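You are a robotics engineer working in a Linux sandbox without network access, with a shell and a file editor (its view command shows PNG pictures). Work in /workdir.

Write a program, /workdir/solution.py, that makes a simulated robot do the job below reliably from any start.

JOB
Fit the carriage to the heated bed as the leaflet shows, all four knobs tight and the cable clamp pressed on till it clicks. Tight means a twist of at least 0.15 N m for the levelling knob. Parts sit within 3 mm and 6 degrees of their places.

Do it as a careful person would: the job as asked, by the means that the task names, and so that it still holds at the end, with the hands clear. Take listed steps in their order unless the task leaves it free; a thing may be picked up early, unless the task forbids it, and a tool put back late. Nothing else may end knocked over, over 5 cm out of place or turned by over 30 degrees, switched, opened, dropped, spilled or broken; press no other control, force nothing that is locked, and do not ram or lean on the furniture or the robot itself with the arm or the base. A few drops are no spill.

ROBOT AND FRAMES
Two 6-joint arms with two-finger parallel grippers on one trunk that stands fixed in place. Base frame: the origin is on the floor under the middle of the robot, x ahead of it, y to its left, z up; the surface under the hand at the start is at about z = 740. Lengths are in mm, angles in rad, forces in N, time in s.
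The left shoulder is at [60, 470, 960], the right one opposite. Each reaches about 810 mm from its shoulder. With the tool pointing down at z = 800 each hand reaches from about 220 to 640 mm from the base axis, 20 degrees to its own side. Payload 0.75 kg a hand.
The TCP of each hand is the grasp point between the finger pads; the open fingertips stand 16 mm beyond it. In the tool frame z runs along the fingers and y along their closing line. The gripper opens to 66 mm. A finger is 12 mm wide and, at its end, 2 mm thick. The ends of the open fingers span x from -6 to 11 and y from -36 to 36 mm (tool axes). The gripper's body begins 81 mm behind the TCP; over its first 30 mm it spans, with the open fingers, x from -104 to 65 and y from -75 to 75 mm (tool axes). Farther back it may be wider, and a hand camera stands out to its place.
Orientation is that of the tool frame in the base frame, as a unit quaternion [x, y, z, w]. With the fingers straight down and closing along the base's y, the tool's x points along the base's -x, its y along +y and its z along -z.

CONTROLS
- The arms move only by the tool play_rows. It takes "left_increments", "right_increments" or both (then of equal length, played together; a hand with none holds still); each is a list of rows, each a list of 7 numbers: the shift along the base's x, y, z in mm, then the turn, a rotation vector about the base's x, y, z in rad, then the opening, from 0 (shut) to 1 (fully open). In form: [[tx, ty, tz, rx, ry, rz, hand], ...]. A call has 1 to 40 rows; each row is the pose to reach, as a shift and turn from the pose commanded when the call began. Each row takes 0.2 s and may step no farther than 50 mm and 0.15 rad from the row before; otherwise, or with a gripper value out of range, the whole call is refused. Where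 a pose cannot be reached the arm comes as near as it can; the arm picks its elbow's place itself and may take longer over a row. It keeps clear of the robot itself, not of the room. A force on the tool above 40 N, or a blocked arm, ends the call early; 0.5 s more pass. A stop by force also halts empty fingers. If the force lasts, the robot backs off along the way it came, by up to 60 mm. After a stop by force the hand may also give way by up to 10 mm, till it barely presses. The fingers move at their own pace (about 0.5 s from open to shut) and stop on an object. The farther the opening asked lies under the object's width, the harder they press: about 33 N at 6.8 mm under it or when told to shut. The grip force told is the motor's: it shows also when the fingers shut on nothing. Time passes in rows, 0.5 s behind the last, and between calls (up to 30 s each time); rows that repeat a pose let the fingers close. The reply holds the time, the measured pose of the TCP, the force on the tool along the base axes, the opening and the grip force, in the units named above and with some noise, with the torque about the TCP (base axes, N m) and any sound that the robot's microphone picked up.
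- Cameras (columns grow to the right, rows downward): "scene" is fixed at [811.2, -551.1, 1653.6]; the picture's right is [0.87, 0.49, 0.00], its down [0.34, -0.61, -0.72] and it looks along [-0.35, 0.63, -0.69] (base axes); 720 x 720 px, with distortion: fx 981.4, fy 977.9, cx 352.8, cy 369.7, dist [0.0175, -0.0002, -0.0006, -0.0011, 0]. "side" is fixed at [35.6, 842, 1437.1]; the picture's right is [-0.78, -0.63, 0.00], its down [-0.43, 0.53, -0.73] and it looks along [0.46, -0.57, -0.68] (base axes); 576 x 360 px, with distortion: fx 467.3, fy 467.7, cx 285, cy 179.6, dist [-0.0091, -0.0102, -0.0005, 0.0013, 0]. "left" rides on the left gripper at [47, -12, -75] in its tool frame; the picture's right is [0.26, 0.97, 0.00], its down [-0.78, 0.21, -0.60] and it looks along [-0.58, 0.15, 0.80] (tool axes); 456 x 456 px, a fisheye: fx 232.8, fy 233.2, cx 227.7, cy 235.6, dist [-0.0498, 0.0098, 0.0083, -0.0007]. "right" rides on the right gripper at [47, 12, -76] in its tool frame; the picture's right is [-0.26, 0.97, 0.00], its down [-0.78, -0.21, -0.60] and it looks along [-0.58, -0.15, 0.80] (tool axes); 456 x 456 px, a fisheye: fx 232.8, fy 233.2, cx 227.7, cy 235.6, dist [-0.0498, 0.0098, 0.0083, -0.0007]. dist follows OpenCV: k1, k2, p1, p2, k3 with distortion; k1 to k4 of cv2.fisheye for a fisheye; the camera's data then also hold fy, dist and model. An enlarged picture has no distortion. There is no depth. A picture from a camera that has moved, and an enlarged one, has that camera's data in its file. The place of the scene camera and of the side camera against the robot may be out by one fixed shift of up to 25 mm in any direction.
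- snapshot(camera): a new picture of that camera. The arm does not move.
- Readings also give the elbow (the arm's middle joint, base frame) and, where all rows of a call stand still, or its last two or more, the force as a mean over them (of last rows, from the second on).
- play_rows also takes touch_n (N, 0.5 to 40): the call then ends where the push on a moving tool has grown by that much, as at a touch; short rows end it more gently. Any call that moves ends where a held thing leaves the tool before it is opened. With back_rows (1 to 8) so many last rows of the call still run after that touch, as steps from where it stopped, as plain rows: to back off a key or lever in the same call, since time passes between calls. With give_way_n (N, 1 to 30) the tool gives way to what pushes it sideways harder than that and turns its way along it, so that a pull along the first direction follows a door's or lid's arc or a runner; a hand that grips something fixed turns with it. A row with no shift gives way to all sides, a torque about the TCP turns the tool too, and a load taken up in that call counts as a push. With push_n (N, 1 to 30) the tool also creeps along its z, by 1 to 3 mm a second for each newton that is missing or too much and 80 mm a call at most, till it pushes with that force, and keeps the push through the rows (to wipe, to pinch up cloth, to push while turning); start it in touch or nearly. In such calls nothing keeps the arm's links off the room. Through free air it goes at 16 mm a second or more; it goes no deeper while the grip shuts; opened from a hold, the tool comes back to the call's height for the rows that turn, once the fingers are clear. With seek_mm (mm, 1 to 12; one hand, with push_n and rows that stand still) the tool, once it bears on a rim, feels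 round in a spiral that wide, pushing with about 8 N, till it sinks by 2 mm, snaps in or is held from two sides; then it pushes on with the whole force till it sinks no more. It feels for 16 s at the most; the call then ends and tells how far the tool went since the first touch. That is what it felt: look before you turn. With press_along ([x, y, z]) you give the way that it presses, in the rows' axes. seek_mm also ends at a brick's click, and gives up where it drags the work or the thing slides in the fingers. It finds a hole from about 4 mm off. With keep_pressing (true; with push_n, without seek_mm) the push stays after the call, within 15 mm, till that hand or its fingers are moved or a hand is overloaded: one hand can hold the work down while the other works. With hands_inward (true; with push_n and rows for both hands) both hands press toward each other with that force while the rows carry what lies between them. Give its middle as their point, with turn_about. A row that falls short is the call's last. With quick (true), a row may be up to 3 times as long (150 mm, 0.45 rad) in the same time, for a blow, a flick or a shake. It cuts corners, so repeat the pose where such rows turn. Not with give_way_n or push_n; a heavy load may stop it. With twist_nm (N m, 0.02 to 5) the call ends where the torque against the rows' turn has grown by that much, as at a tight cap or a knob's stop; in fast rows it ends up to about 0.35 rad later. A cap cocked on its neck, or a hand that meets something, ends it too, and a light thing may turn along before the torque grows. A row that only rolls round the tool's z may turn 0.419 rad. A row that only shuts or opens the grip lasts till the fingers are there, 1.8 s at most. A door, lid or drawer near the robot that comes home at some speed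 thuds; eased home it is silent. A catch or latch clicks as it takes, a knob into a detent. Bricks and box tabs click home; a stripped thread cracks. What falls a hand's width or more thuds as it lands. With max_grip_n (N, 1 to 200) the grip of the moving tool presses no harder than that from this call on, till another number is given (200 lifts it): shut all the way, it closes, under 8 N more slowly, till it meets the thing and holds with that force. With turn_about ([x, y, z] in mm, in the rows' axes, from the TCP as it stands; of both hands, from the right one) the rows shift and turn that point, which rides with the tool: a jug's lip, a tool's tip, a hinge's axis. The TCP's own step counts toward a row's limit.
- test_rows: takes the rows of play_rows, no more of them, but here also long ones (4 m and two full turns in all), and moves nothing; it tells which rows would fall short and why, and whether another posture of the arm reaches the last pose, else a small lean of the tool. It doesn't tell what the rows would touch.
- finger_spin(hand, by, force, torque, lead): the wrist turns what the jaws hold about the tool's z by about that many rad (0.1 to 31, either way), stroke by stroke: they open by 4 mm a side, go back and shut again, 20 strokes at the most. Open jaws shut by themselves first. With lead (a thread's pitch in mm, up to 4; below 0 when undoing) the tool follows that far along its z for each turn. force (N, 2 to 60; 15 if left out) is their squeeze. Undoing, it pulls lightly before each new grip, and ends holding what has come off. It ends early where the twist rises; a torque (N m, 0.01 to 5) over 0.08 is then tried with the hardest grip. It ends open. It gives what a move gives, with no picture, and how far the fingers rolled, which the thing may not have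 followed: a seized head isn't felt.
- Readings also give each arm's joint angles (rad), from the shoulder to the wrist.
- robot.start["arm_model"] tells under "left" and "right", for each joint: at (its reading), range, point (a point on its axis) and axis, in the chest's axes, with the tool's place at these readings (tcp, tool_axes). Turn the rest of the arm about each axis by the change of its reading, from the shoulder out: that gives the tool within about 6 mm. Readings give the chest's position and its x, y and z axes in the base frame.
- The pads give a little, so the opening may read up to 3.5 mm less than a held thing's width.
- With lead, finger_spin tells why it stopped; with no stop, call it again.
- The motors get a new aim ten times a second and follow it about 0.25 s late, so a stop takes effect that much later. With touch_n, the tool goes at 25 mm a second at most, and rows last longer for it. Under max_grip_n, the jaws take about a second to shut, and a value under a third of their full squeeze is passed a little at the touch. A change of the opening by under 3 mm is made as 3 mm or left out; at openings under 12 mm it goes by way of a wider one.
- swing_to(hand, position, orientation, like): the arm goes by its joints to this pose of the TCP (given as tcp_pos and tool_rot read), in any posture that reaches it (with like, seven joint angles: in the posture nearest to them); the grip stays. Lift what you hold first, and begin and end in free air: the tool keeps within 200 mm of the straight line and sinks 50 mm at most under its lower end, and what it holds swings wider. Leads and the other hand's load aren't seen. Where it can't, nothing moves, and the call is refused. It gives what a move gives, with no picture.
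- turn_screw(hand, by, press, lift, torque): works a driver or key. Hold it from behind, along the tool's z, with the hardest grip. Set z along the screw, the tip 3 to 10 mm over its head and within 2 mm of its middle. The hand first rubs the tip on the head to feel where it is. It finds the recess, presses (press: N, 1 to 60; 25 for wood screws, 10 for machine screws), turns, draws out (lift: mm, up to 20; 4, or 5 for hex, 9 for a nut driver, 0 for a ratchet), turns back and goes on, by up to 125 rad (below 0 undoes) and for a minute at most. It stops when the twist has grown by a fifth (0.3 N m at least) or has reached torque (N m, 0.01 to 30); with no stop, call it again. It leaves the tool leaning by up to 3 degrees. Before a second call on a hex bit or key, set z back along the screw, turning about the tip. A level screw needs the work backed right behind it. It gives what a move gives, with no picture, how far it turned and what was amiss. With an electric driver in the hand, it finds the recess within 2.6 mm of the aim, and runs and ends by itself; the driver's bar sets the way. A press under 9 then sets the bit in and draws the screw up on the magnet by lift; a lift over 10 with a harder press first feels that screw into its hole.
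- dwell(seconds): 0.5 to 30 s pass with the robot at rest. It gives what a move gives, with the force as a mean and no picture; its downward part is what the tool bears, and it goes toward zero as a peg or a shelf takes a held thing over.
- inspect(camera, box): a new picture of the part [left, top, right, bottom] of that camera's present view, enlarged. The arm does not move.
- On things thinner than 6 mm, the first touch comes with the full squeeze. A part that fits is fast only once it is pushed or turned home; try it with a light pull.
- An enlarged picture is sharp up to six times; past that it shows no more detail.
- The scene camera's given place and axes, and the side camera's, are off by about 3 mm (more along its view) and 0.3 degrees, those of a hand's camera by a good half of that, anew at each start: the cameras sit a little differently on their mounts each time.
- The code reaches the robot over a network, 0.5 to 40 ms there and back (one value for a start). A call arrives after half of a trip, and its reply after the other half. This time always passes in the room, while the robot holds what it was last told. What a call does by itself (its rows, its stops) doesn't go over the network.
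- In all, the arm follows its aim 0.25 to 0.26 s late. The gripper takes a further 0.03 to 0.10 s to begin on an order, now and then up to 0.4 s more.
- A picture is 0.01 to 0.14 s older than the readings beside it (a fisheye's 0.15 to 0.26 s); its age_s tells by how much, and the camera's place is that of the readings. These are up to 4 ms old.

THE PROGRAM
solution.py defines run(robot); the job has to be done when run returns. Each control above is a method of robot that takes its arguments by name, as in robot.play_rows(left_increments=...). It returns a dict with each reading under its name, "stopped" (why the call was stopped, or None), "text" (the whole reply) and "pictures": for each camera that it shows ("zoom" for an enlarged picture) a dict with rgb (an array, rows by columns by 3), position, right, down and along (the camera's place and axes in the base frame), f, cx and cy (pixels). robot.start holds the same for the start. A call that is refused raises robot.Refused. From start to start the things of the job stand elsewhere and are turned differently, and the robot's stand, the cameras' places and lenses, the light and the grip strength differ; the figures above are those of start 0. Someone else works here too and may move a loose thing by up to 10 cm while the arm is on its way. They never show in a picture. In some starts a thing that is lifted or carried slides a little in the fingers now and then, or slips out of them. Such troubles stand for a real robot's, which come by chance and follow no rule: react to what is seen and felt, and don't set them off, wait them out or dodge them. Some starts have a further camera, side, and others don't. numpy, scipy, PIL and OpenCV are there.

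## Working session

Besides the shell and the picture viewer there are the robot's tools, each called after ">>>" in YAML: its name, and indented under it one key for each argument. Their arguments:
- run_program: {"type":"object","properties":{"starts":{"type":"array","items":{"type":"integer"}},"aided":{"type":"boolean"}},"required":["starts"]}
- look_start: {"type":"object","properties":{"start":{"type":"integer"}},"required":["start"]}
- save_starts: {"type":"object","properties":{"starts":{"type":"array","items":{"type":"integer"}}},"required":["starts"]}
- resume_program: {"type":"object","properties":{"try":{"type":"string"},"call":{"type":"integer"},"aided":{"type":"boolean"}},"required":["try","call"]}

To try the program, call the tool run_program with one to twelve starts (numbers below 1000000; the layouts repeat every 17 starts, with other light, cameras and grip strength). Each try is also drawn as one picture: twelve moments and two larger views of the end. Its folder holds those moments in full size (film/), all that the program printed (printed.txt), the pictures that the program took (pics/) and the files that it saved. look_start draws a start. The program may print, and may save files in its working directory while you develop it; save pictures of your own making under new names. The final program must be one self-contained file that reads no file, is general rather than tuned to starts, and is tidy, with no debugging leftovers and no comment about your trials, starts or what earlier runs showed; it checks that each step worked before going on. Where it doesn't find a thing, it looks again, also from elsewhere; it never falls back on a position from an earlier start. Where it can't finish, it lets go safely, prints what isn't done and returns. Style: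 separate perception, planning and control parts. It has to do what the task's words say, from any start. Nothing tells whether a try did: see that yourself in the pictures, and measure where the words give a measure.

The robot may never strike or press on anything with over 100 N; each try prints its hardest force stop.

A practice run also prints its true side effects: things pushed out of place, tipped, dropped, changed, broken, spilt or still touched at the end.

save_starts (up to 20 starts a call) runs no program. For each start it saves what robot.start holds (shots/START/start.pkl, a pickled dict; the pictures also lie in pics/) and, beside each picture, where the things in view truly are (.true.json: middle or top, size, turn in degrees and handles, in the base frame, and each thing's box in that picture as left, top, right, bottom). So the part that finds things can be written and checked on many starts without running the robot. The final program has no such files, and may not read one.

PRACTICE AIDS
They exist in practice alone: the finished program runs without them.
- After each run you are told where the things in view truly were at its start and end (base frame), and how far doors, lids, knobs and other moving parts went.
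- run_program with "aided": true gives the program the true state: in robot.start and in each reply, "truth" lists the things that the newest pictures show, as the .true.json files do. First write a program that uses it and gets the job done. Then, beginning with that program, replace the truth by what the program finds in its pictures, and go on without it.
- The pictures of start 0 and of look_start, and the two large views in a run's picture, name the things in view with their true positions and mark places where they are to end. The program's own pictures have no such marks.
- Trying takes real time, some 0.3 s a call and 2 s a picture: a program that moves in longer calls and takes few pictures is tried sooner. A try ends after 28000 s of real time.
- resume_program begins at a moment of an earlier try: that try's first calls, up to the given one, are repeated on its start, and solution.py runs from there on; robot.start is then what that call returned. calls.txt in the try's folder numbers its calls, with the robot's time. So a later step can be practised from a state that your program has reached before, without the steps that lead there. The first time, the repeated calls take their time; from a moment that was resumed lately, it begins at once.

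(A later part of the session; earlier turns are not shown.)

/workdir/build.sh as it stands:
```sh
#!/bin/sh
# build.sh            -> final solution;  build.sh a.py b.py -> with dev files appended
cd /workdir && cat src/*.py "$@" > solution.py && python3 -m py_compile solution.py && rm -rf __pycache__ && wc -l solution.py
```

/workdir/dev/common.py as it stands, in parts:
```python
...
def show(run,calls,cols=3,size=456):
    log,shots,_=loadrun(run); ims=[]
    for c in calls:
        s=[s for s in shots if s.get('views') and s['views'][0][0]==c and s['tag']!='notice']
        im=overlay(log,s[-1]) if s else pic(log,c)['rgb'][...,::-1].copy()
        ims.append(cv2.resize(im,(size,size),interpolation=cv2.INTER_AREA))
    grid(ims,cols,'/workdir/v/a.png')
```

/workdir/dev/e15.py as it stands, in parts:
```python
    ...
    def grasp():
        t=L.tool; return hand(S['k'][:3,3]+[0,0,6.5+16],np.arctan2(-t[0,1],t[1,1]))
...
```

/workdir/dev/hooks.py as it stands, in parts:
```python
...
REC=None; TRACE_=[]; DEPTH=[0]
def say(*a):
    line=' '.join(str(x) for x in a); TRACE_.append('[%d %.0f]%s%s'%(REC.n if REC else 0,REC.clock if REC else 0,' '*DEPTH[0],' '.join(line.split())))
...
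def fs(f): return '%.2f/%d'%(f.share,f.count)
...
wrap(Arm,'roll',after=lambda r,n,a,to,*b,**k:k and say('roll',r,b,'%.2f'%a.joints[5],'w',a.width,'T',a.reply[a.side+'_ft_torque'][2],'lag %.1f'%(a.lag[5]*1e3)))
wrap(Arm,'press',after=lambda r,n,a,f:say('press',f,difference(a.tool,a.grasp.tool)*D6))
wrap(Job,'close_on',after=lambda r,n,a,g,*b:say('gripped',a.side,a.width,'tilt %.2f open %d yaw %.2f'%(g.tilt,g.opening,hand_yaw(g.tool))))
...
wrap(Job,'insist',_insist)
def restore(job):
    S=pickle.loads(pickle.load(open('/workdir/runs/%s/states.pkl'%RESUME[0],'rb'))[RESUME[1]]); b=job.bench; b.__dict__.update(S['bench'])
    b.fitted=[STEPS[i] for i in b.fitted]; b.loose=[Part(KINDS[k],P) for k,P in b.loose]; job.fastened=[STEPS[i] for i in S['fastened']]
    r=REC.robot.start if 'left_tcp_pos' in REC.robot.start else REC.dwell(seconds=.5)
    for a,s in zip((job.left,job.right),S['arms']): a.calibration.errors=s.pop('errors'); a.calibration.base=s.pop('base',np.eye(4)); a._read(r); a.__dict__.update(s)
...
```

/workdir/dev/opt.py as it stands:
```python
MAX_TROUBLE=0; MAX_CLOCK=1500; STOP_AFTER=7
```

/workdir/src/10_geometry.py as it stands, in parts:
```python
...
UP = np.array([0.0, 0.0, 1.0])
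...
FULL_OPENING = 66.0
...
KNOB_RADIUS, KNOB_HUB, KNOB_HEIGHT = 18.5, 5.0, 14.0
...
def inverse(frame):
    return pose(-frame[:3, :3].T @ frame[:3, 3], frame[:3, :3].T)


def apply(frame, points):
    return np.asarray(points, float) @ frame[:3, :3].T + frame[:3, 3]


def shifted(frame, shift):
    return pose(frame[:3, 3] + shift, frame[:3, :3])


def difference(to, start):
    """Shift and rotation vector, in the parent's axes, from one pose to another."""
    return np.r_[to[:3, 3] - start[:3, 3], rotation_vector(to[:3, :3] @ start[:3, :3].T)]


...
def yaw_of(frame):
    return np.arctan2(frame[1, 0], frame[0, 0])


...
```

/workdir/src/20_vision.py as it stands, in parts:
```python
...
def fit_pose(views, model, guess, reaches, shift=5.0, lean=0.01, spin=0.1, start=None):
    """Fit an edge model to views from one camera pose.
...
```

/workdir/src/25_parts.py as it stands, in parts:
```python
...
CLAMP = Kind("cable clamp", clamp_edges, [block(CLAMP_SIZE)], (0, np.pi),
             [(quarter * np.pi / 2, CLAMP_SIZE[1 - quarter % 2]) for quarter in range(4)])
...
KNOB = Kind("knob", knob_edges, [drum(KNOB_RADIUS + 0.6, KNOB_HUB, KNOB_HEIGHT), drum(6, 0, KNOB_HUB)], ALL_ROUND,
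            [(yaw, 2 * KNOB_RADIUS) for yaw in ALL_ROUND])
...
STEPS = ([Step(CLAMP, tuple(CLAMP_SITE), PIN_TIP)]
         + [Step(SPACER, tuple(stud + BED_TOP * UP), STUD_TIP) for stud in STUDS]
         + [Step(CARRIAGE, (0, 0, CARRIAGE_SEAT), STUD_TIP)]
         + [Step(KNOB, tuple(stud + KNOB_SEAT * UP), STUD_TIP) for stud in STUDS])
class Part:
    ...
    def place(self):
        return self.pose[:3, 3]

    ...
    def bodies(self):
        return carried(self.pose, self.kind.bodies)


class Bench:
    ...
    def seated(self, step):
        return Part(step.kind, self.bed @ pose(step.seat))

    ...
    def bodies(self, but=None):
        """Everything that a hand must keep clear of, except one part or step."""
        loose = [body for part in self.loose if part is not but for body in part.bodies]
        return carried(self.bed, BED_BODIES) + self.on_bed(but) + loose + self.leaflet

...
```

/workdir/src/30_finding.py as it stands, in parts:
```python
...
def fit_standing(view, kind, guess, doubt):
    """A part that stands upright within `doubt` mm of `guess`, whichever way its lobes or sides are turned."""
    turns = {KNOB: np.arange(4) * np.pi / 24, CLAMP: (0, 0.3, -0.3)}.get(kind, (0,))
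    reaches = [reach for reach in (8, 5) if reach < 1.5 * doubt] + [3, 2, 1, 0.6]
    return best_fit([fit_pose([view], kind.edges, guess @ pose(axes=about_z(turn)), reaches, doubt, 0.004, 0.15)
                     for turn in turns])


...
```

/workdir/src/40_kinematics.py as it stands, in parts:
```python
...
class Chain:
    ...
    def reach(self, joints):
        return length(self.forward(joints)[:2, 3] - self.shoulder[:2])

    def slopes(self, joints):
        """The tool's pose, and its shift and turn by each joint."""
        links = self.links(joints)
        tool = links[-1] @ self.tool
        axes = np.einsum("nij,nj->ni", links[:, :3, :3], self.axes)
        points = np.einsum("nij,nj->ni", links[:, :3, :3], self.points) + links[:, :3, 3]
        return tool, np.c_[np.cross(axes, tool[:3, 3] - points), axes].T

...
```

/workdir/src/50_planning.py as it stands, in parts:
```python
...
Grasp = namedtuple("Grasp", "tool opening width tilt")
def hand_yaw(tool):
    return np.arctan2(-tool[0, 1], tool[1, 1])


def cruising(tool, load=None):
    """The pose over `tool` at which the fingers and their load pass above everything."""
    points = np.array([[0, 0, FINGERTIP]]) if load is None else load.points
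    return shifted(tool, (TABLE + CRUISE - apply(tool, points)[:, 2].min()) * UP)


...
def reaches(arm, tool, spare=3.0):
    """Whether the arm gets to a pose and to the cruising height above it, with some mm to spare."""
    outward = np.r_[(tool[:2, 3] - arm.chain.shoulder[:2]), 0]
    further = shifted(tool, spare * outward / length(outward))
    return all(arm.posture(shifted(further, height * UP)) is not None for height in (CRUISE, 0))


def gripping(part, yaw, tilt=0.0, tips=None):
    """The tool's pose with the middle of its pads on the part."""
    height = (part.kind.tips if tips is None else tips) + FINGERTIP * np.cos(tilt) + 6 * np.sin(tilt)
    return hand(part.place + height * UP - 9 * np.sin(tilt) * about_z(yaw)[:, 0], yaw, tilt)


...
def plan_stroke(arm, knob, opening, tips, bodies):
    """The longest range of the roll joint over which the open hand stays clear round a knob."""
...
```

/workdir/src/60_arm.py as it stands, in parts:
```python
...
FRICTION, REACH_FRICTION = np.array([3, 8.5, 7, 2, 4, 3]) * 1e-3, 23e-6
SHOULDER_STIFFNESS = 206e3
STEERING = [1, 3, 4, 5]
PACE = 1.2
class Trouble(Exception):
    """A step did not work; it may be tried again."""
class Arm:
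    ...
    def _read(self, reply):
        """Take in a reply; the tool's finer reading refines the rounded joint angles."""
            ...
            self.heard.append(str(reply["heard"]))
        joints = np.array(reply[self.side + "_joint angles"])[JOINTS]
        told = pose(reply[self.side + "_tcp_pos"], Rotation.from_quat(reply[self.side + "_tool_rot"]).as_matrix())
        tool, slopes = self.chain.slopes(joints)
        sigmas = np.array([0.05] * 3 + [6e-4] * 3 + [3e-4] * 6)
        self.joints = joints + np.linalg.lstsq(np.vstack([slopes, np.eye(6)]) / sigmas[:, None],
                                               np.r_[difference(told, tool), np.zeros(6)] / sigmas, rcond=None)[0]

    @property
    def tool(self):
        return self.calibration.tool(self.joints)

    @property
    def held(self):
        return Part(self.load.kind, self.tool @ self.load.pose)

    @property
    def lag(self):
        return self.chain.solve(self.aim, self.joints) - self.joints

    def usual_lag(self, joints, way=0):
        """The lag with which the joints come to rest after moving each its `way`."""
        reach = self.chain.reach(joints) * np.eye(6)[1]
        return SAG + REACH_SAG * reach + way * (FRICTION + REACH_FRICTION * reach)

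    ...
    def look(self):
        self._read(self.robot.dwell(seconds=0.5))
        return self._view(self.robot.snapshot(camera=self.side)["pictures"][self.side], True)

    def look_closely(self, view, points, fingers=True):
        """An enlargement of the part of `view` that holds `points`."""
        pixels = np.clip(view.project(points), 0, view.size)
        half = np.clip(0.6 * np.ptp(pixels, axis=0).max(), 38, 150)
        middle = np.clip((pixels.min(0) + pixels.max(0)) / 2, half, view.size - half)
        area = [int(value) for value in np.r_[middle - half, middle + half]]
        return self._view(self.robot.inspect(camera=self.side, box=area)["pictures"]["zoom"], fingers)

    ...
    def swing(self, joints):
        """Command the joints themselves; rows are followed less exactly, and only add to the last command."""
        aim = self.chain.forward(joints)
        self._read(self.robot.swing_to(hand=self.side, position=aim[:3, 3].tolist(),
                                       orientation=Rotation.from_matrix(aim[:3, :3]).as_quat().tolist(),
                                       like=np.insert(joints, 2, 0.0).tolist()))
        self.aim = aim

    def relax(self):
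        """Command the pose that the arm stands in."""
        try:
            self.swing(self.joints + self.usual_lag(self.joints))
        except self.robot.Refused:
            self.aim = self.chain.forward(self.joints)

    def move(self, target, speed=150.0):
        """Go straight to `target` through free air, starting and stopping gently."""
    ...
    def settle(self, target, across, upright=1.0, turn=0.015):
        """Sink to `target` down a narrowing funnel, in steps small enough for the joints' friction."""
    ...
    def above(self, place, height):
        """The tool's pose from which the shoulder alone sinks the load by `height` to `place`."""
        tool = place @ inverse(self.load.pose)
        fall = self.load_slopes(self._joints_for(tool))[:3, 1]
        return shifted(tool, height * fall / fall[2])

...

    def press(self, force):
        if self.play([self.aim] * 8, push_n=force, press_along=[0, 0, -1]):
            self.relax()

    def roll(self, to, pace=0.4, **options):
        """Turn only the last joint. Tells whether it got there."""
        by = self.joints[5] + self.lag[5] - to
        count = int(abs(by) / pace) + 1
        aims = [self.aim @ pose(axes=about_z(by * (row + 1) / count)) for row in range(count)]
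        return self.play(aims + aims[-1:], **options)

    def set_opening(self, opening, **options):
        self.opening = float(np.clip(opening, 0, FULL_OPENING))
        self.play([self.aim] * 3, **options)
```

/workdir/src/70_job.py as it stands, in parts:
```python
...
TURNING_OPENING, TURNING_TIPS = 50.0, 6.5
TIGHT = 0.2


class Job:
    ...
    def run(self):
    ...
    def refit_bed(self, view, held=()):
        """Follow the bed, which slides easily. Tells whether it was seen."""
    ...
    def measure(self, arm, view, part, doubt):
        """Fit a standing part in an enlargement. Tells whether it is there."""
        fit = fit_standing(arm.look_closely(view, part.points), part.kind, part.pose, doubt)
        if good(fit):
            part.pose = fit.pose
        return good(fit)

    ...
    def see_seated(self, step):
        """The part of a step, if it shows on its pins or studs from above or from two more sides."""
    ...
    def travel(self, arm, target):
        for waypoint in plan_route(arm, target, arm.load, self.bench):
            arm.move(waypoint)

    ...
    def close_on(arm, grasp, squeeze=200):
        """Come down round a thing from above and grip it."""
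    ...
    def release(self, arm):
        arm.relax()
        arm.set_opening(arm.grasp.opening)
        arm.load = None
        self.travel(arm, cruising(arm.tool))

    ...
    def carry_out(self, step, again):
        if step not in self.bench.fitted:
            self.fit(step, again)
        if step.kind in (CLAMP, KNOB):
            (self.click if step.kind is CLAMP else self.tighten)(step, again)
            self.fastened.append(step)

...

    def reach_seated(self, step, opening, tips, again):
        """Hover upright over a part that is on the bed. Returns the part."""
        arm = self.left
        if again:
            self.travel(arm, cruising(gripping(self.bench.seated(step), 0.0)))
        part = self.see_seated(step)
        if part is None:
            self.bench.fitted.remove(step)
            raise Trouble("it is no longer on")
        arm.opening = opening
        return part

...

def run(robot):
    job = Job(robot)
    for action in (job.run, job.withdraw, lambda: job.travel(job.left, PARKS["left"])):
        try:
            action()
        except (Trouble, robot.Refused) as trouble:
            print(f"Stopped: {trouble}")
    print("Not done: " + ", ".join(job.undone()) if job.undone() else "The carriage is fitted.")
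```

```bash
cd /workdir && sed -i "s/^def restore(job):/def restore(job,at=None):/; s/'rb'))\[RESUME\[1\]\])/'rb'))[at or RESUME[1]])/" dev/hooks.py && cat > dev/e18.py <<'E'
RESUME=('027_start29',872)
def taus(arm,n=4):
    out=[]
    for _ in range(n):
        arm._read(REC.dwell(seconds=0.6)); r=arm.reply
        T,J=arm.chain.slopes(arm.joints); out.append(-J.T@np.r_[np.array(r['left_ft_force'])*1e-3,r['left_ft_torque']])
    return np.mean(out,0)
def experiment(job):
    restore(job,744); arm=job.left; bench=job.bench; step=STEPS[7]
    bench.fitted.append(step); bench.loose=[p for p in bench.loose if p.place[0]>440]
    arm.opening=50.; arm.relax()
    knob=bench.seated(step); knob.pose=shifted(knob.pose,UP)
    def see():
        v=arm.look(); job.refit_bed(v,knob.bodies); z=arm.look_closely(v,knob.points)
        f=fit_pose([z],knob_edges,knob.pose,[2,1,.6],2,.01,.2) if see.n else fit_standing(z,KNOB,knob.pose,5)
        see.n=1; knob.pose=f.pose
        print('   bed yaw %.2f'%np.degrees(yaw_of(bench.bed)),bench.bed[:2,3],'knob rel yaw %.2f'%np.degrees(yaw_of(inverse(bench.bed)@knob.pose)),apply(inverse(bench.bed),knob.place),fs(f))
    see.n=0; see()
    def grip(at):
        arm.roll(at); job.close_on(arm,Grasp(gripping(knob,hand_yaw(arm.tool),tips=6.5),50.,37.,0.))
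    grip(2.75); arm.roll(-1.6); arm.set_opening(50); see.n=0; see()
    grip(2.4); arm.roll(1.95); see.n=0; see()
    q=arm.joints+arm.lag
    for i,d in enumerate([-.02]*50+[.02]*10):
        q[5]+=d; arm.swing(q); t=taus(arm,2)
        print(i,'cmd %.3f roll %.3f lag %.1f tau %.3f'%(q[5],arm.joints[5],arm.lag[5]*1e3,t[5]),arm.reply['left_ft_force'],arm.width,arm.reply.get('heard') or '')
        if i%5==4: see()
    arm.relax(); arm.set_opening(50); see()
    down=arm.tool; job.travel(arm,shifted(cruising(arm.tool),20*UP))
    q=arm.joints+arm.lag; K=[]
    for j in range(6):
        R=[]
        for s in (1,-1,1):
            arm.swing(q+s*.045*np.eye(6)[j]); t=taus(arm); R.append((arm.lag[j]*1e3,t[j]))
        R=np.array(R); K.append(((R[0,1]+R[2,1])/2-R[1,1])/((R[0,0]+R[2,0])/2-R[1,0])*1e3); print('joint',j,R.ravel(),'K %.1f'%K[-1])
        arm.swing(q)
    raise Enough
Job.run=experiment
E
./build.sh dev/hooks.py dev/e18.py
```

```text
1804 solution.py
```

>>> resume_program:
  try: "027_start29"
  call: 872
  aided: true

```text
start 29: the program ran to its end; ended at 1316 s after 343 calls; force stops 0; side effects: none; picture: runs/028_start29/film.png
truly, at the start (base frame, mm): heated bed middle [426.0, 304.0, 758.0], turned -87.0 degrees; bed carriage middle [436.0, 539.0, 752.0], turned -99.0 degrees; silicone spacer middle [369.0, 101.0, 749.0], turned -67.0 degrees; silicone spacer middle [364.0, 40.0, 749.0], turned -88.0 degrees; silicone spacer middle [301.0, -17.0, 749.0], turned -66.0 degrees; silicone spacer middle [374.0, -74.0, 749.0], turned -73.0 degrees; cable clamp middle [409.0, -21.0, 747.0], turned -83.0 degrees; levelling knob middle [415.0, 105.0, 747.0], turned -91.0 degrees; levelling knob middle [314.0, 156.0,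 747.0], turned -103.0 degrees; levelling knob middle [525.0, 139.0, 747.0], turned -60.0 degrees; levelling knob middle [477.0, 67.0, 747.0], turned -84.0 degrees; terminal block middle [370.0, -280.0, 750.0], turned -90.0 degrees; plug-in relay middle [370.0, -335.0, 751.0], turned -90.0 degrees; leaflet middle [714.0, 203.0, 873.0], turned -81.0 degrees; plug-in relay middle [370.0, -390.0, 751.0], turned -90.0 degrees
truly, at the end (base frame, mm): heated bed middle [427.0, 304.0, 758.0], turned -89.0 degrees; bed carriage middle [413.0, 304.0, 773.0], turned -89.0 degrees; silicone spacer middle [488.0, 233.0, 752.0], turned -110.0 degrees; silicone spacer middle [340.0, 374.0, 752.0], turned 56.0 degrees; silicone spacer middle [484.0, 377.0, 752.0], turned -155.0 degrees; silicone spacer middle [344.0, 230.0, 752.0], turned -156.0 degrees; cable clamp middle [492.0, 306.0, 750.0], turned -88.0 degrees; levelling knob middle [340.0, 374.0, 772.0], turned 178.0 degrees; levelling knob middle [487.0, 233.0, 772.0], turned -3.0 degrees; levelling knob middle [525.0, 139.0, 747.0], turned -60.0 degrees; levelling knob middle [477.0, 67.0, 747.0], turned -84.0 degrees; plug-in relay middle [370.0, -390.0, 751.0], turned -90.0 degrees; plug-in relay middle [370.0, -335.0, 751.0], turned -90.0 degrees; terminal block middle [370.0, -280.0, 750.0], turned -90.0 degrees; main board middle [490.0, -370.0, 752.0], turned -90.0 degrees; controller casing middle [490.0, -530.0, 769.0], turned -90.0 degrees
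200 [-1.5, -0.1, 2.2] 35.4 
36 cmd 1.210 roll 1.220 lag -10.4 tau -0.182 [-1.2, -0.5, 3.0] 35.1 
37 cmd 1.190 roll 1.208 lag -17.9 tau -0.187 [-1.5, 2.0, 1.5] 35.1 
38 cmd 1.170 roll 1.183 lag -13.4 tau -0.270 [1.2, -2.0, 1.8] 35.1 
39 cmd 1.150 roll 1.166 lag -16.4 tau -0.210 [-1.2, 1.0, 2.4] 35.1 
   bed yaw -88.45 [412.33 298.82] knob rel yaw -2.30 [-72.5  -72.29  22.94] 0.82/135
40 cmd 1.130 roll 1.138 lag -8.4 tau -0.286 [0.9, -0.4, 3.0] 35.1 
41 cmd 1.110 roll 1.124 lag -14.5 tau -0.255 [-1.6, 1.7, 2.0] 35.1 
42 cmd 1.090 roll 1.101 lag -11.5 tau -0.271 [-2.1, 0.6, 2.3] 35.1 
43 cmd 1.070 roll 1.080 lag -10.4 tau -0.270 [-1.0, 0.2, 2.1] 35.1 
44 cmd 1.050 roll 1.070 lag -20.3 tau -0.455 [1.4, 1.1, 5.6] 35.1 
   bed yaw -89.03 [412.45 298.48] knob rel yaw -5.20 [-72.2  -72.51  25.02] 0.81/136
45 cmd 1.030 roll 1.045 lag -15.3 tau -0.310 [-0.1, 1.2, 3.2] 35.1 
46 cmd 1.010 roll 1.033 lag -23.1 tau -0.397 [0.1, 1.2, 0.6] 35.1 
47 cmd 0.990 roll 1.011 lag -21.3 tau -0.325 [-2.1, 1.6, 1.5] 35.1 
48 cmd 0.970 roll 0.990 lag -20.2 tau -0.311 [-1.6, 1.2, 1.7] 35.1 
49 cmd 0.950 roll 0.969 lag -19.2 tau -0.313 [-0.8, 0.4, 2.8] 35.1 
   bed yaw -89.20 [412.77 298.34] knob rel yaw -8.64 [-72.07 -72.67  25.69] 0.83/137
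50 cmd 0.970 roll 0.972 lag -2.4 tau -0.140 [-1.9, 1.5, 2.8] 35.1 
51 cmd 0.990 roll 0.976 lag 13.8 tau 0.047 [-2.2, 2.4, 2.3] 35.1 
52 cmd 1.010 roll 0.991 lag 18.9 tau 0.177 [-1.0, 2.3, 1.5] 35.1 
53 cmd 1.030 roll 1.014 lag 15.7 tau 0.210 [-1.7, 1.0, 0.2] 35.1 
54 cmd 1.050 roll 1.035 lag 15.0 tau 0.198 [0.2, -0.1, 1.2] 35.1 
   bed yaw -89.14 [412.75 298.19] knob rel yaw -7.08 [-72.16 -72.61  25.54] 0.81/136
55 cmd 1.070 roll 1.056 lag 13.7 tau 0.192 [0.1, 0.2, 2.7] 35.1 
56 cmd 1.090 roll 1.075 lag 14.7 tau 0.216 [-0.2, -0.5, 2.4] 35.1 
57 cmd 1.110 roll 1.093 lag 16.8 tau 0.226 [-0.2, 0.2, 1.0] 35.1 
58 cmd 1.130 roll 1.119 lag 10.5 tau 0.240 [0.6, -0.7, 0.9] 35.1 
59 cmd 1.150 roll 1.138 lag 11.8 tau 0.251 [0.5, 0.1, 1.4] 35.1 
   bed yaw -88.74 [412.63 298.44] knob rel yaw -3.12 [-72.4  -72.28  24.12] 0.81/134
   bed yaw -89.21 [412.69 297.88] knob rel yaw -2.74 [-72.03 -72.67  25.69] 0.84/178
joint 0 [ 3.59  0.08 -5.71 -0.21  0.33  0.22] K 46.0
joint 1 [  0.54   0.99 -29.09  -1.22  -1.57   0.16] K 62.7
joint 2 [-0.28  2.53 -6.73 -1.71 -0.99  2.88] K 724.6
joint 3 [ 0.96  0.08 -2.11 -0.    7.46  0.28] K 28.9
joint 4 [ 2.2   0.7  -0.53  0.56  7.4   0.91] K 46.5
joint 5 [  4.58  -0.02 -10.75  -0.11  -2.95  -0.04] K 7.1
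calls 1215 real 816 s
```

```bash
cd /workdir && head -55 runs/028_start29/printed.txt | cut -c1-130; grep "!" runs/028_start29/trace.txt | cut -c1-200
```

```text
   bed yaw -87.75 [413.55 298.9 ] knob rel yaw 1.83 [-72.12 -72.94  25.65] 0.91/193
   bed yaw -87.73 [414.5  298.05] knob rel yaw 22.83 [-72.21 -72.67  24.38] 0.81/172
   bed yaw -87.86 [414.29 297.05] knob rel yaw 28.48 [-72.05 -72.89  24.44] 0.86/152
0 cmd 1.930 roll 1.941 lag -11.0 tau -0.082 [5.5, -2.7, 3.2] 36.3 
1 cmd 1.910 roll 1.922 lag -12.4 tau -0.062 [6.5, -3.1, 2.6] 36.3 
2 cmd 1.890 roll 1.904 lag -14.2 tau -0.098 [7.6, -1.8, 3.3] 36.3 
3 cmd 1.870 roll 1.890 lag -20.5 tau -0.296 [-1.7, -1.4, 0.3] 36.3 
4 cmd 1.850 roll 1.855 lag -5.4 tau -0.113 [-1.6, -0.3, 0.2] 36.3 
   bed yaw -87.94 [413.89 296.93] knob rel yaw 22.78 [-72.09 -72.86  24.43] 0.87/155
5 cmd 1.830 roll 1.854 lag -24.4 tau -0.236 [1.3, -0.5, -0.7] 36.3 
6 cmd 1.810 roll 1.827 lag -17.2 tau -0.092 [7.2, -2.5, 1.9] 36.3 
7 cmd 1.790 roll 1.803 lag -13.4 tau -0.211 [-1.2, 0.0, -0.2] 36.3 
8 cmd 1.770 roll 1.782 lag -12.3 tau -0.118 [4.3, -1.2, 2.7] 36.3 
9 cmd 1.750 roll 1.763 lag -13.5 tau -0.168 [4.3, -1.3, 1.6] 36.3 
   bed yaw -88.05 [413.38 296.83] knob rel yaw 17.78 [-72.21 -72.97  24.01] 0.85/149
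10 cmd 1.730 roll 1.740 lag -10.3 tau -0.214 [-3.5, 1.6, -0.3] 36.3 
11 cmd 1.710 roll 1.728 lag -18.4 tau -0.149 [4.9, -0.1, 2.3] 36.3 
12 cmd 1.690 roll 1.707 lag -17.1 tau -0.173 [5.3, -0.4, 2.4] 36.3 
13 cmd 1.670 roll 1.679 lag -9.2 tau -0.163 [-1.4, 1.6, 0.9] 36.3 
14 cmd 1.650 roll 1.674 lag -24.0 tau -0.323 [-0.8, 1.5, 0.2] 36.3 
   bed yaw -88.18 [413.46 297.28] knob rel yaw 13.26 [-72.35 -73.06  23.39] 0.83/146
15 cmd 1.630 roll 1.648 lag -18.5 tau -0.270 [-1.2, 1.5, 1.1] 36.3 
16 cmd 1.610 roll 1.627 lag -17.2 tau -0.161 [5.5, -0.6, 2.2] 36.3 
17 cmd 1.590 roll 1.607 lag -17.3 tau -0.156 [4.9, -0.1, 2.2] 36.3 
18 cmd 1.570 roll 1.587 lag -17.3 tau -0.201 [4.8, -0.5, 2.9] 36.3 
19 cmd 1.550 roll 1.567 lag -17.5 tau -0.252 [-0.9, 1.8, 0.7] 36.3 
   bed yaw -88.20 [413.03 297.49] knob rel yaw 8.31 [-72.46 -72.93  23.29] 0.84/143
20 cmd 1.530 roll 1.548 lag -18.4 tau -0.165 [3.2, -0.5, 1.8] 36.3 
21 cmd 1.510 roll 1.527 lag -17.7 tau -0.224 [1.0, -0.5, 0.8] 36.3 
22 cmd 1.490 roll 1.504 lag -14.6 tau -0.237 [1.2, -1.6, 2.6] 36.3 
23 cmd 1.470 roll 1.487 lag -17.0 tau -0.215 [-1.0, 1.4, 2.1] 36.3 
24 cmd 1.450 roll 1.457 lag -7.3 tau -0.248 [1.1, -1.2, 2.0] 36.3 
   bed yaw -88.28 [412.3  297.51] knob rel yaw 3.43 [-72.4  -72.85  23.2 ] 0.86/147
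25 cmd 1.430 roll 1.450 lag -20.6 tau -0.362 [-5.1, 2.6, -0.6] 36.0 
26 cmd 1.410 roll 1.435 lag -25.3 tau -0.251 [1.9, 1.5, 2.0] 36.0 
27 cmd 1.390 roll 1.412 lag -22.4 tau -0.323 [2.4, 0.3, 1.8] 36.0 
28 cmd 1.370 roll 1.384 lag -14.3 tau -0.248 [2.7, -0.3, 2.4] 36.0 
29 cmd 1.350 roll 1.365 lag -15.2 tau -0.190 [1.1, -0.8, 1.8] 36.0 
   bed yaw -88.38 [412.29 297.63] knob rel yaw 0.79 [-72.38 -72.92  23.39] 0.86/144
30 cmd 1.330 roll 1.342 lag -12.5 tau -0.185 [1.7, -1.0, 3.5] 36.0 
31 cmd 1.310 roll 1.316 lag -6.4 tau -0.128 [0.9, 0.1, 2.4] 35.7 
32 cmd 1.290 roll 1.299 lag -9.5 tau -0.121 [1.1, -1.1, 2.7] 35.4 
33 cmd 1.270 roll 1.279 lag -9.4 tau -0.136 [2.7, -1.2, 1.9] 35.4 
34 cmd 1.250 roll 1.264 lag -14.4 tau -0.144 [1.1, -0.7, 2.4] 35.4 
   bed yaw -88.57 [412.03 297.84] knob rel yaw -0.04 [-72.27 -72.7   23.59] 0.84/141
35 cmd 1.230 roll 1.236 lag -6.2 tau -0.200 [-1.5, -0.1, 2.2] 35.4 
36 cmd 1.210 roll 1.220 lag -10.4 tau -0.182 [-1.2, -0.5, 3.0] 35.1 
37 cmd 1.190 roll 1.208 lag -17.9 tau -0.187 [-1.5, 2.0, 1.5] 35.1 
38 cmd 1.170 roll 1.183 lag -13.4 tau -0.270 [1.2, -2.0, 1.8] 35.1 
39 cmd 1.150 roll 1.166 lag -16.4 tau -0.210 [-1.2, 1.0, 2.4] 35.1 
   bed yaw -88.45 [412.33 298.82] knob rel yaw -2.30 [-72.5  -72.29  22.94] 0.82/135
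40 cmd 1.130 roll 1.138 lag -8.4 tau -0.286 [0.9, -0.4, 3.0] 35.1 
41 cmd 1.110 roll 1.124 lag -14.5 tau -0.255 [-1.6, 1.7, 2.0] 35.1 
42 cmd 1.090 roll 1.101 lag -11.5 tau -0.271 [-2.1, 0.6, 2.3] 35.1 
43 cmd 1.070 roll 1.080 lag -10.4 tau -0.270 [-1.0, 0.2, 2.1] 35.1 
```

```bash
cd /workdir && cat > dev/e19.py <<'E'
RESUME=('027_start29',872)
def taus(arm,n=3):
    out=[]
    for _ in range(n):
        arm._read(REC.dwell(seconds=0.5)); r=arm.reply
        T,J=arm.chain.slopes(arm.joints); out.append(-J.T@np.r_[np.array(r['left_ft_force'])*1e-3,r['left_ft_torque']])
    return np.mean(out,0)
def experiment(job):
    restore(job,744); arm=job.left; bench=job.bench; step=STEPS[7]
    bench.fitted.append(step); bench.loose=[p for p in bench.loose if p.place[0]>440]
    arm.opening=50.; arm.relax()
    K=np.array([45,250,227,12,60,10])*1e3
    for step in (STEPS[7],STEPS[6]):
        job.travel(arm,cruising(gripping(bench.seated(step),0.)))
        knob=job.see_seated(step); arm.opening=50.
        job.close_on(arm,Grasp(gripping(knob,0.,tips=6.5),50.,37.,0.)); T0=arm.tool
        print('reach',arm.chain.reach(arm.joints))
        for F in (0,6,12,18,24,28):
            tw=-F*arm.chain.slopes(arm.joints)[1][2]/K
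            arm.swing(arm.joints+arm.usual_lag(arm.joints,np.sign(tw)*[0,1,1,0,0,0])+tw); st=arm.reply['stopped']; t=taus(arm)
            print(F,'lag',(arm.lag*1e3).round(0),'tau',t,'F',arm.reply['left_ft_force'],'moved',(difference(arm.tool,T0)*D6).round(1),'%.1f'%arm.bearing_down,st or '')
        job.release(arm)
    raise Enough
Job.run=experiment
E
./build.sh dev/hooks.py dev/e19.py
```

```text
1790 solution.py
```

>>> resume_program:
  try: "027_start29"
  call: 872
  aided: true

```text
start 29: the program ran to its end; ended at 1079 s after 78 calls; force stops 0; side effects: none; picture: runs/029_start29/film.png
truly, at the start (base frame, mm): heated bed middle [426.0, 304.0, 758.0], turned -87.0 degrees; bed carriage middle [436.0, 539.0, 752.0], turned -99.0 degrees; silicone spacer middle [369.0, 101.0, 749.0], turned -67.0 degrees; silicone spacer middle [364.0, 40.0, 749.0], turned -88.0 degrees; silicone spacer middle [301.0, -17.0, 749.0], turned -66.0 degrees; silicone spacer middle [374.0, -74.0, 749.0], turned -73.0 degrees; cable clamp middle [409.0, -21.0, 747.0], turned -83.0 degrees; levelling knob middle [415.0, 105.0, 747.0], turned -91.0 degrees; levelling knob middle [314.0, 156.0, 747.0], turned -103.0 degrees; levelling knob middle [525.0, 139.0, 747.0], turned -60.0 degrees; levelling knob middle [477.0, 67.0, 747.0], turned -84.0 degrees; terminal block middle [370.0, -280.0, 750.0], turned -90.0 degrees; plug-in relay middle [370.0, -335.0, 751.0], turned -90.0 degrees; leaflet middle [714.0, 203.0, 873.0], turned -81.0 degrees; plug-in relay middle [370.0, -390.0, 751.0], turned -90.0 degrees
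truly, at the end (base frame, mm): heated bed middle [425.0, 306.0, 758.0], turned -88.0 degrees; bed carriage middle [411.0, 305.0, 773.0], turned -88.0 degrees; silicone spacer middle [487.0, 236.0, 752.0], turned -109.0 degrees; silicone spacer middle [337.0, 374.0, 752.0], turned 57.0 degrees; silicone spacer middle [481.0, 380.0, 752.0], turned -154.0 degrees; silicone spacer middle [343.0, 230.0, 752.0], turned -155.0 degrees; cable clamp middle [490.0, 308.0, 750.0], turned -87.0 degrees; levelling knob middle [337.0, 374.0, 773.0], turned 125.0 degrees; levelling knob middle [487.0, 236.0, 772.0], turned -3.0 degrees; levelling knob middle [525.0, 139.0, 747.0], turned -60.0 degrees; levelling knob middle [477.0, 67.0, 747.0], turned -84.0 degrees; leaflet middle [714.0, 203.0, 873.0], turned -81.0 degrees; plug-in relay middle [370.0, -390.0, 751.0], turned -90.0 degrees; plug-in relay middle [370.0, -335.0, 751.0], turned -90.0 degrees; terminal block middle [370.0, -280.0, 750.0], turned -90.0 degrees; main board middle [490.0, -370.0, 752.0], turned -90.0 degrees
reach 294.8412718973926
0 lag [ -0. -14.  -7.   1.   0.  -0.] tau [ 0.02 -0.01  0.2   0.02 -0.19  0.  ] F [0.6, 0.2, 0.4] moved [ 0.   0.1  0.1  0.  -0.1 -0.1] -10.1 
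6 lag [ 0.  8.  4.  1.  1. -0.] tau [ 0.32  4.02  2.9  -0.02  0.3  -0.06] F [1.8, 0.2, 13.4] moved [-0.1  0.1  0.1  0.  -0.1 -0.1] 5.0 
12 lag [-0. 15.  8.  2. -0. -0.] tau [-0.2   5.45  4.48 -0.12  0.86 -0.05] F [3.3, -2.4, 16.4] moved [-0.3  0.1 -0.   0.  -0.  -0.1] 9.8 
18 lag [-0. 22. 13.  4.  1. -0.] tau [ 0.11  7.14  6.03  0.01  1.07 -0.05] F [5.8, -2.3, 21.8] moved [-0.5  0.1 -0.1  0.  -0.  -0.1] 14.8 
24 lag [ 3. 28. 15. -2.  6.  9.] tau [0.1  8.8  7.53 0.2  1.22 0.04] F [7.2, -1.8, 26.4] moved [-0.6  0.2 -0.9 -0.2 -0.1 -0.1] 19.0 
28 lag [ 1. 34. 18. -1.  4.  0.] tau [-0.06  9.45  7.96  0.16  1.28  0.06] F [7.1, -2.7, 27.5] moved [-1.1  0.2 -1.3 -0.4 -0.1  0.3] 23.3 
reach 487.28473139764196
0 lag [ -0. -24.  -7.  -0.  -1.  -0.] tau [ 0.03 -1.37 -1.33  0.04 -0.3   0.04] F [-1.6, 1.4, -2.3] moved [-0.2 -0.1  0.1  0.   0.   0. ] -8.3 
6 lag [1. 8. 4. 1. 3. 0.] tau [ 0.19  7.25  6.11  0.2   1.46 -0.04] F [8.2, -3.9, 11.8] moved [-0.1 -0.   0.1 -0.1 -0.   0.1] 5.4 
12 lag [ 1. 19. 12.  3.  2.  1.] tau [ 0.17  7.03  2.76  0.19 -0.26  0.  ] F [-2.7, 1.4, 15.5] moved [-0.2  0.  -0.1 -0.2 -0.   0.1] 10.1 
18 lag [ 2. 32. 17.  4.  4.  2.] tau [ 0.5  12.95  9.78  0.33  2.06 -0.01] F [11.0, -4.7, 23.0] moved [-0.2  0.5 -0.3 -0.4 -0.   0.2] 15.4 
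24 lag [ 1. 41. 21.  1.  6. -9.] tau [ 0.13 13.41  9.95  0.08  2.03 -0.1 ] F [9.7, -5.4, 24.6] moved [-1.5  0.2 -2.1 -0.7  0.2  1. ] 19.3 
28 lag [-1. 46. 20.  2.  7.  9.] tau [-0.46 15.06 10.33  0.19  1.71 -0.01] F [8.6, -5.8, 27.9] moved [-5.1  0.5 -6.7 -0.7  0.7  0.6] 21.5 
calls 950 real 159 s
```

```bash
cd /workdir && python3 - <<'E'
exec(open('/workdir/dev/common.py').read())
show('027_start29',[134,135,560,561,566,567,647,648,881],3,420)
E
grep -n "bed True\|bed False" runs/027_start29/trace.txt | sed -n '30,50p' | cut -c1-120
```

```text
168:[566 631]  bed True 0.90/241 [-0.43 0.17 0.09 -0.31 0.27 0.09]
179:[587 658]  bed True 0.87/188 [-1.16 0.01 -0.39 0.15 0.35 -0.11]
182:[593 663]  bed True 0.88/179 [ 0.06 -0.01 -0.02 0.03 -0.12 -0.04]
185:[612 676]  bed True 0.99/177 [-0.05 -0.06 0.43 0.15 0.04 0.09]
187:[617 679]  bed True 0.85/186 [ 0.2 -0.16 -0.58 -0.14 -0.14 -0.06]
190:[627 688]  bed True 0.88/181 [-0.48 0.61 0.14 0.13 0.02 0.04]
193:[648 703]  bed True 0.97/170 [-0.43 0.22 0.45 0.03 0.08 -0.27]
196:[653 707]  bed True 0.84/185 [-0.03 -0.21 -0.36 -0.06 -0.18 -0.01]
200:[656 708]   bed True 0.84/183 [-0.02 -0.14 -0.08 0.04 -0. -0.02]
241:[768 861]  bed True 0.88/320 [ 2.99 -0.32 0.39 -0.41 0.21 1.04]
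244:[776 867]  bed True 0.77/296 [ 0.25 0.03 0.08 -0.12 0.13 -0. ]
247:[802 885]  bed True 0.76/259 [ 0. 0.31 -0.31 0.14 0.12 -0.3 ]
250:[807 890]  bed True 0.86/311 [-0.35 0.22 0.14 -0.02 -0.01 -0.11]
254:[810 891]   bed True 0.86/313 [ 0.26 -0.09 0.09 0.01 -0.17 -0.04]
```

View /workdir/v/a.png

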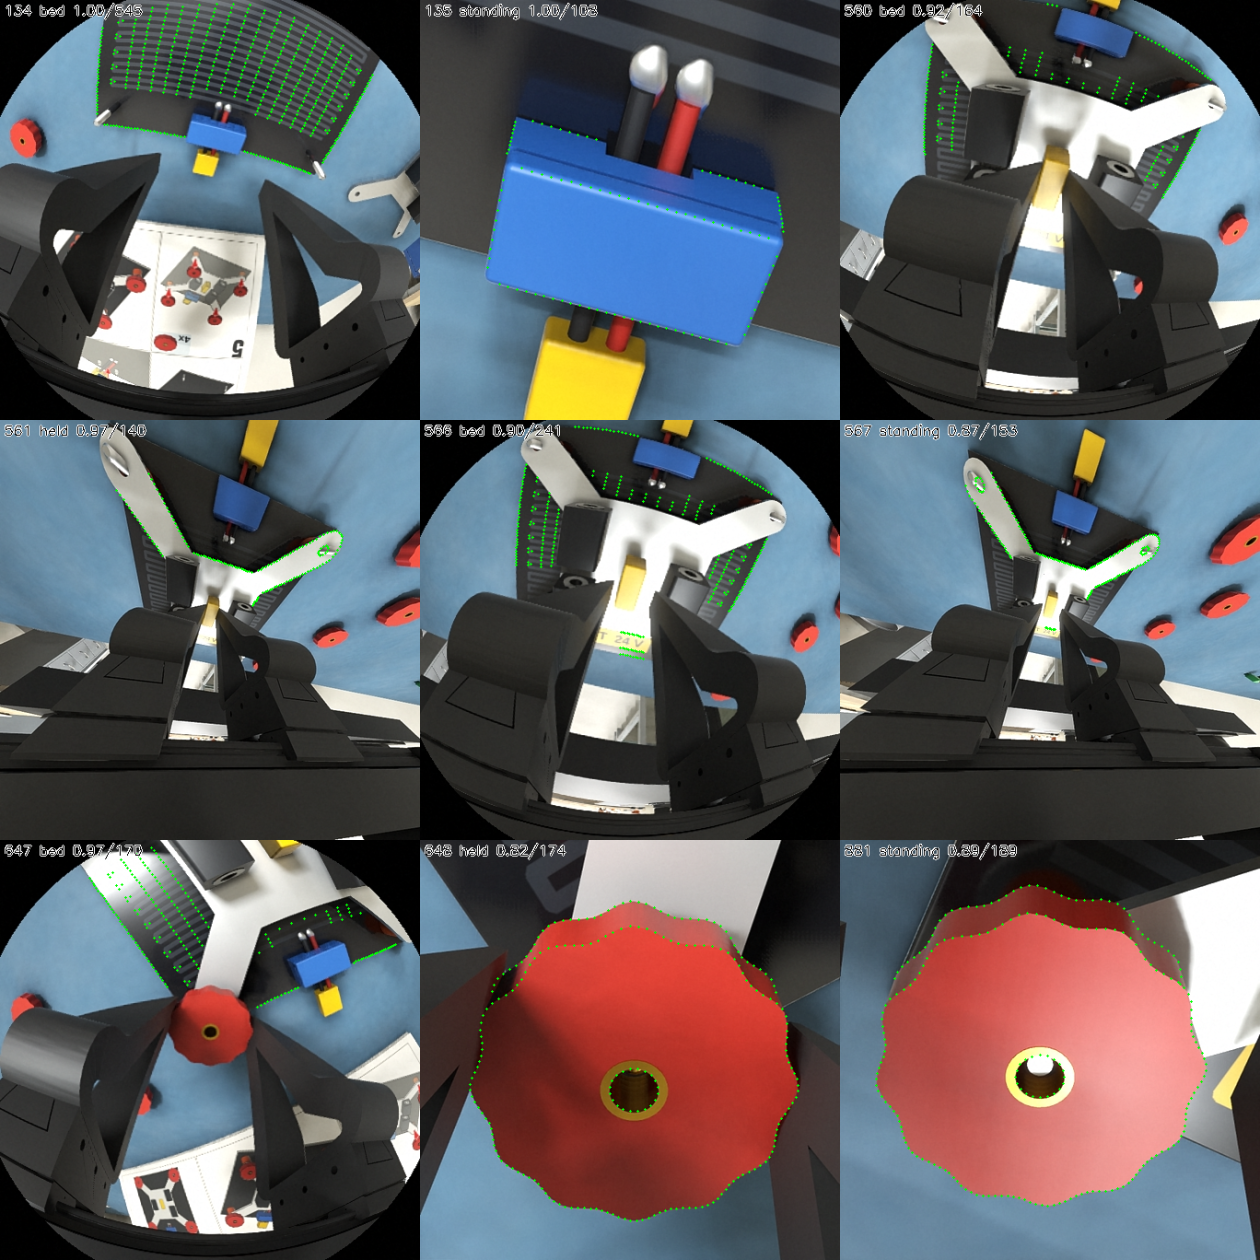

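```bash
cd /workdir && python3 - <<'E'
p='src/60_arm.py'; s=open(p).read()
s=s.replace("SHOULDER_STIFFNESS = 206e3\n","SHOULDER_STIFFNESS, ELBOW_STIFFNESS = 206e3, 330e3\n")
old=s[s.index("    def press(self, force):"):s.index("    def roll(self")]
s=s.replace(old,'''    def press(self, force):
        """Bear straight down with about this force (N). A lowered aim would push outward too, and drag the work."""
        torques = -force * self.chain.slopes(self.joints)[1][2]
        twists = np.r_[0, torques[1] / SHOULDER_STIFFNESS, torques[2] / ELBOW_STIFFNESS, 0, 0, 0]
        self.swing(self.joints + self.usual_lag(self.joints, np.sign(twists)) + twists)

''')
s=s.replace('''    @property
    def tool(self):
        return self.calibration.tool(self.joints)
''','''    @property
    def snapped(self):
        return any("snap" in sound for sound in self.heard)

    @property
    def tool(self):
        return self.calibration.tool(self.joints)
''')
open(p,'w').write(s)
p='src/70_job.py'; s=open(p).read()
old=s[s.index("    def reach_seated("):s.index("def run(robot):")]
s=s.replace(old,'''    def revisit(self, step):
        """Look at a fitted part from above."""
        self.travel(self.left, cruising(gripping(self.bench.seated(step), self.free_yaw(step))))
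        part = self.see_seated(step)
        if part is None:
            self.bench.fitted.remove(step)
            raise Trouble("it is no longer on")
        return part

    def free_yaw(self, step):
        """The hand's present yaw if it can stand so over a seat, or else one facing away from the robot."""
        yaw = hand_yaw(self.left.tool)
        return yaw if reaches(self.left, gripping(self.bench.seated(step), yaw), spare=0) else 0.0

    def click(self, step):
        """Press on the clamp with the shut fingers, harder and harder, till it is heard to snap in."""
        arm = self.left
        if arm.snapped:
            return
        clamp = self.revisit(step)
        top = shifted(gripping(clamp, hand_yaw(arm.tool), tips=CLAMP.height), 3 * UP)
        arm.set_opening(0)
        arm.move(shifted(top, 12 * UP), 70)
        arm.settle(top, across=1.5)
        for force in (1, 2, 4, 8, 12, 16, 20, 24, 27, 30, 32):
            arm.press(force)
            if arm.snapped or arm.reply["stopped"]:
                break
        arm.relax()
        self.travel(arm, cruising(arm.tool))
        arm.set_opening(FULL_OPENING)
        self.revisit(step)
        if not arm.snapped:
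            raise Trouble("it did not click")

    def tighten(self, step):
        """Turn a knob stroke by stroke, centring on it afresh each time, till it resists a new grip at once."""
        arm, bench = self.left, self.bench
        arm.opening = TURNING_OPENING
        knob = self.revisit(step)
        arm.opening = TURNING_OPENING
        stroke = plan_stroke(arm, knob, arm.opening, TURNING_TIPS, bench.bodies(but=step))
        if stroke is None:
            raise Trouble("there is no room to turn it")
        self.travel(arm, cruising(gripping(knob, hand_yaw(arm.tool))))
        seat = bench.seated(step).place[2]
        for _ in range(int(60 / (stroke[1] - stroke[0])) + 3):
            if arm.joints[5] < stroke[0] + 2:
                arm.roll(stroke[1])
            tool = gripping(knob, hand_yaw(arm.tool), tips=TURNING_TIPS)
            self.close_on(arm, Grasp(tool, TURNING_OPENING, 2 * KNOB_RADIUS, 0.0))
            began = arm.joints[5]
            resisted = not arm.roll(stroke[0], 0.4 if knob.place[2] > seat + 3 else 0.2, twist_nm=TIGHT)
            arm.set_opening(TURNING_OPENING)
            if not self.measure(arm, arm.look(), knob, 4):
                raise Trouble("it is not where it was turned")
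            if resisted and began - arm.joints[5] < 0.8 and knob.place[2] < seat + 3:
                return self.travel(arm, cruising(arm.tool))
        raise Trouble("it does not get tight")


''')
s=s.replace("(self.click if step.kind is CLAMP else self.tighten)(step, again)","(self.click if step.kind is CLAMP else self.tighten)(step)")
s=s.replace("TIGHT = 0.2\n","TIGHT = 0.22\n")
open(p,'w').write(s)
p='dev/hooks.py'; s=open(p).read()
s=s.replace("say('press',f,difference(a.tool,a.grasp.tool)*D6))","say('press',f,a.tool[:3,3],a.reply['left_ft_force']))")
open(p,'w').write(s)
E
echo "MAX_TROUBLE=1; MAX_CLOCK=2000" > dev/opt.py; ./build.sh dev/hooks.py dev/opt.py
```

```text
1785 solution.py
```

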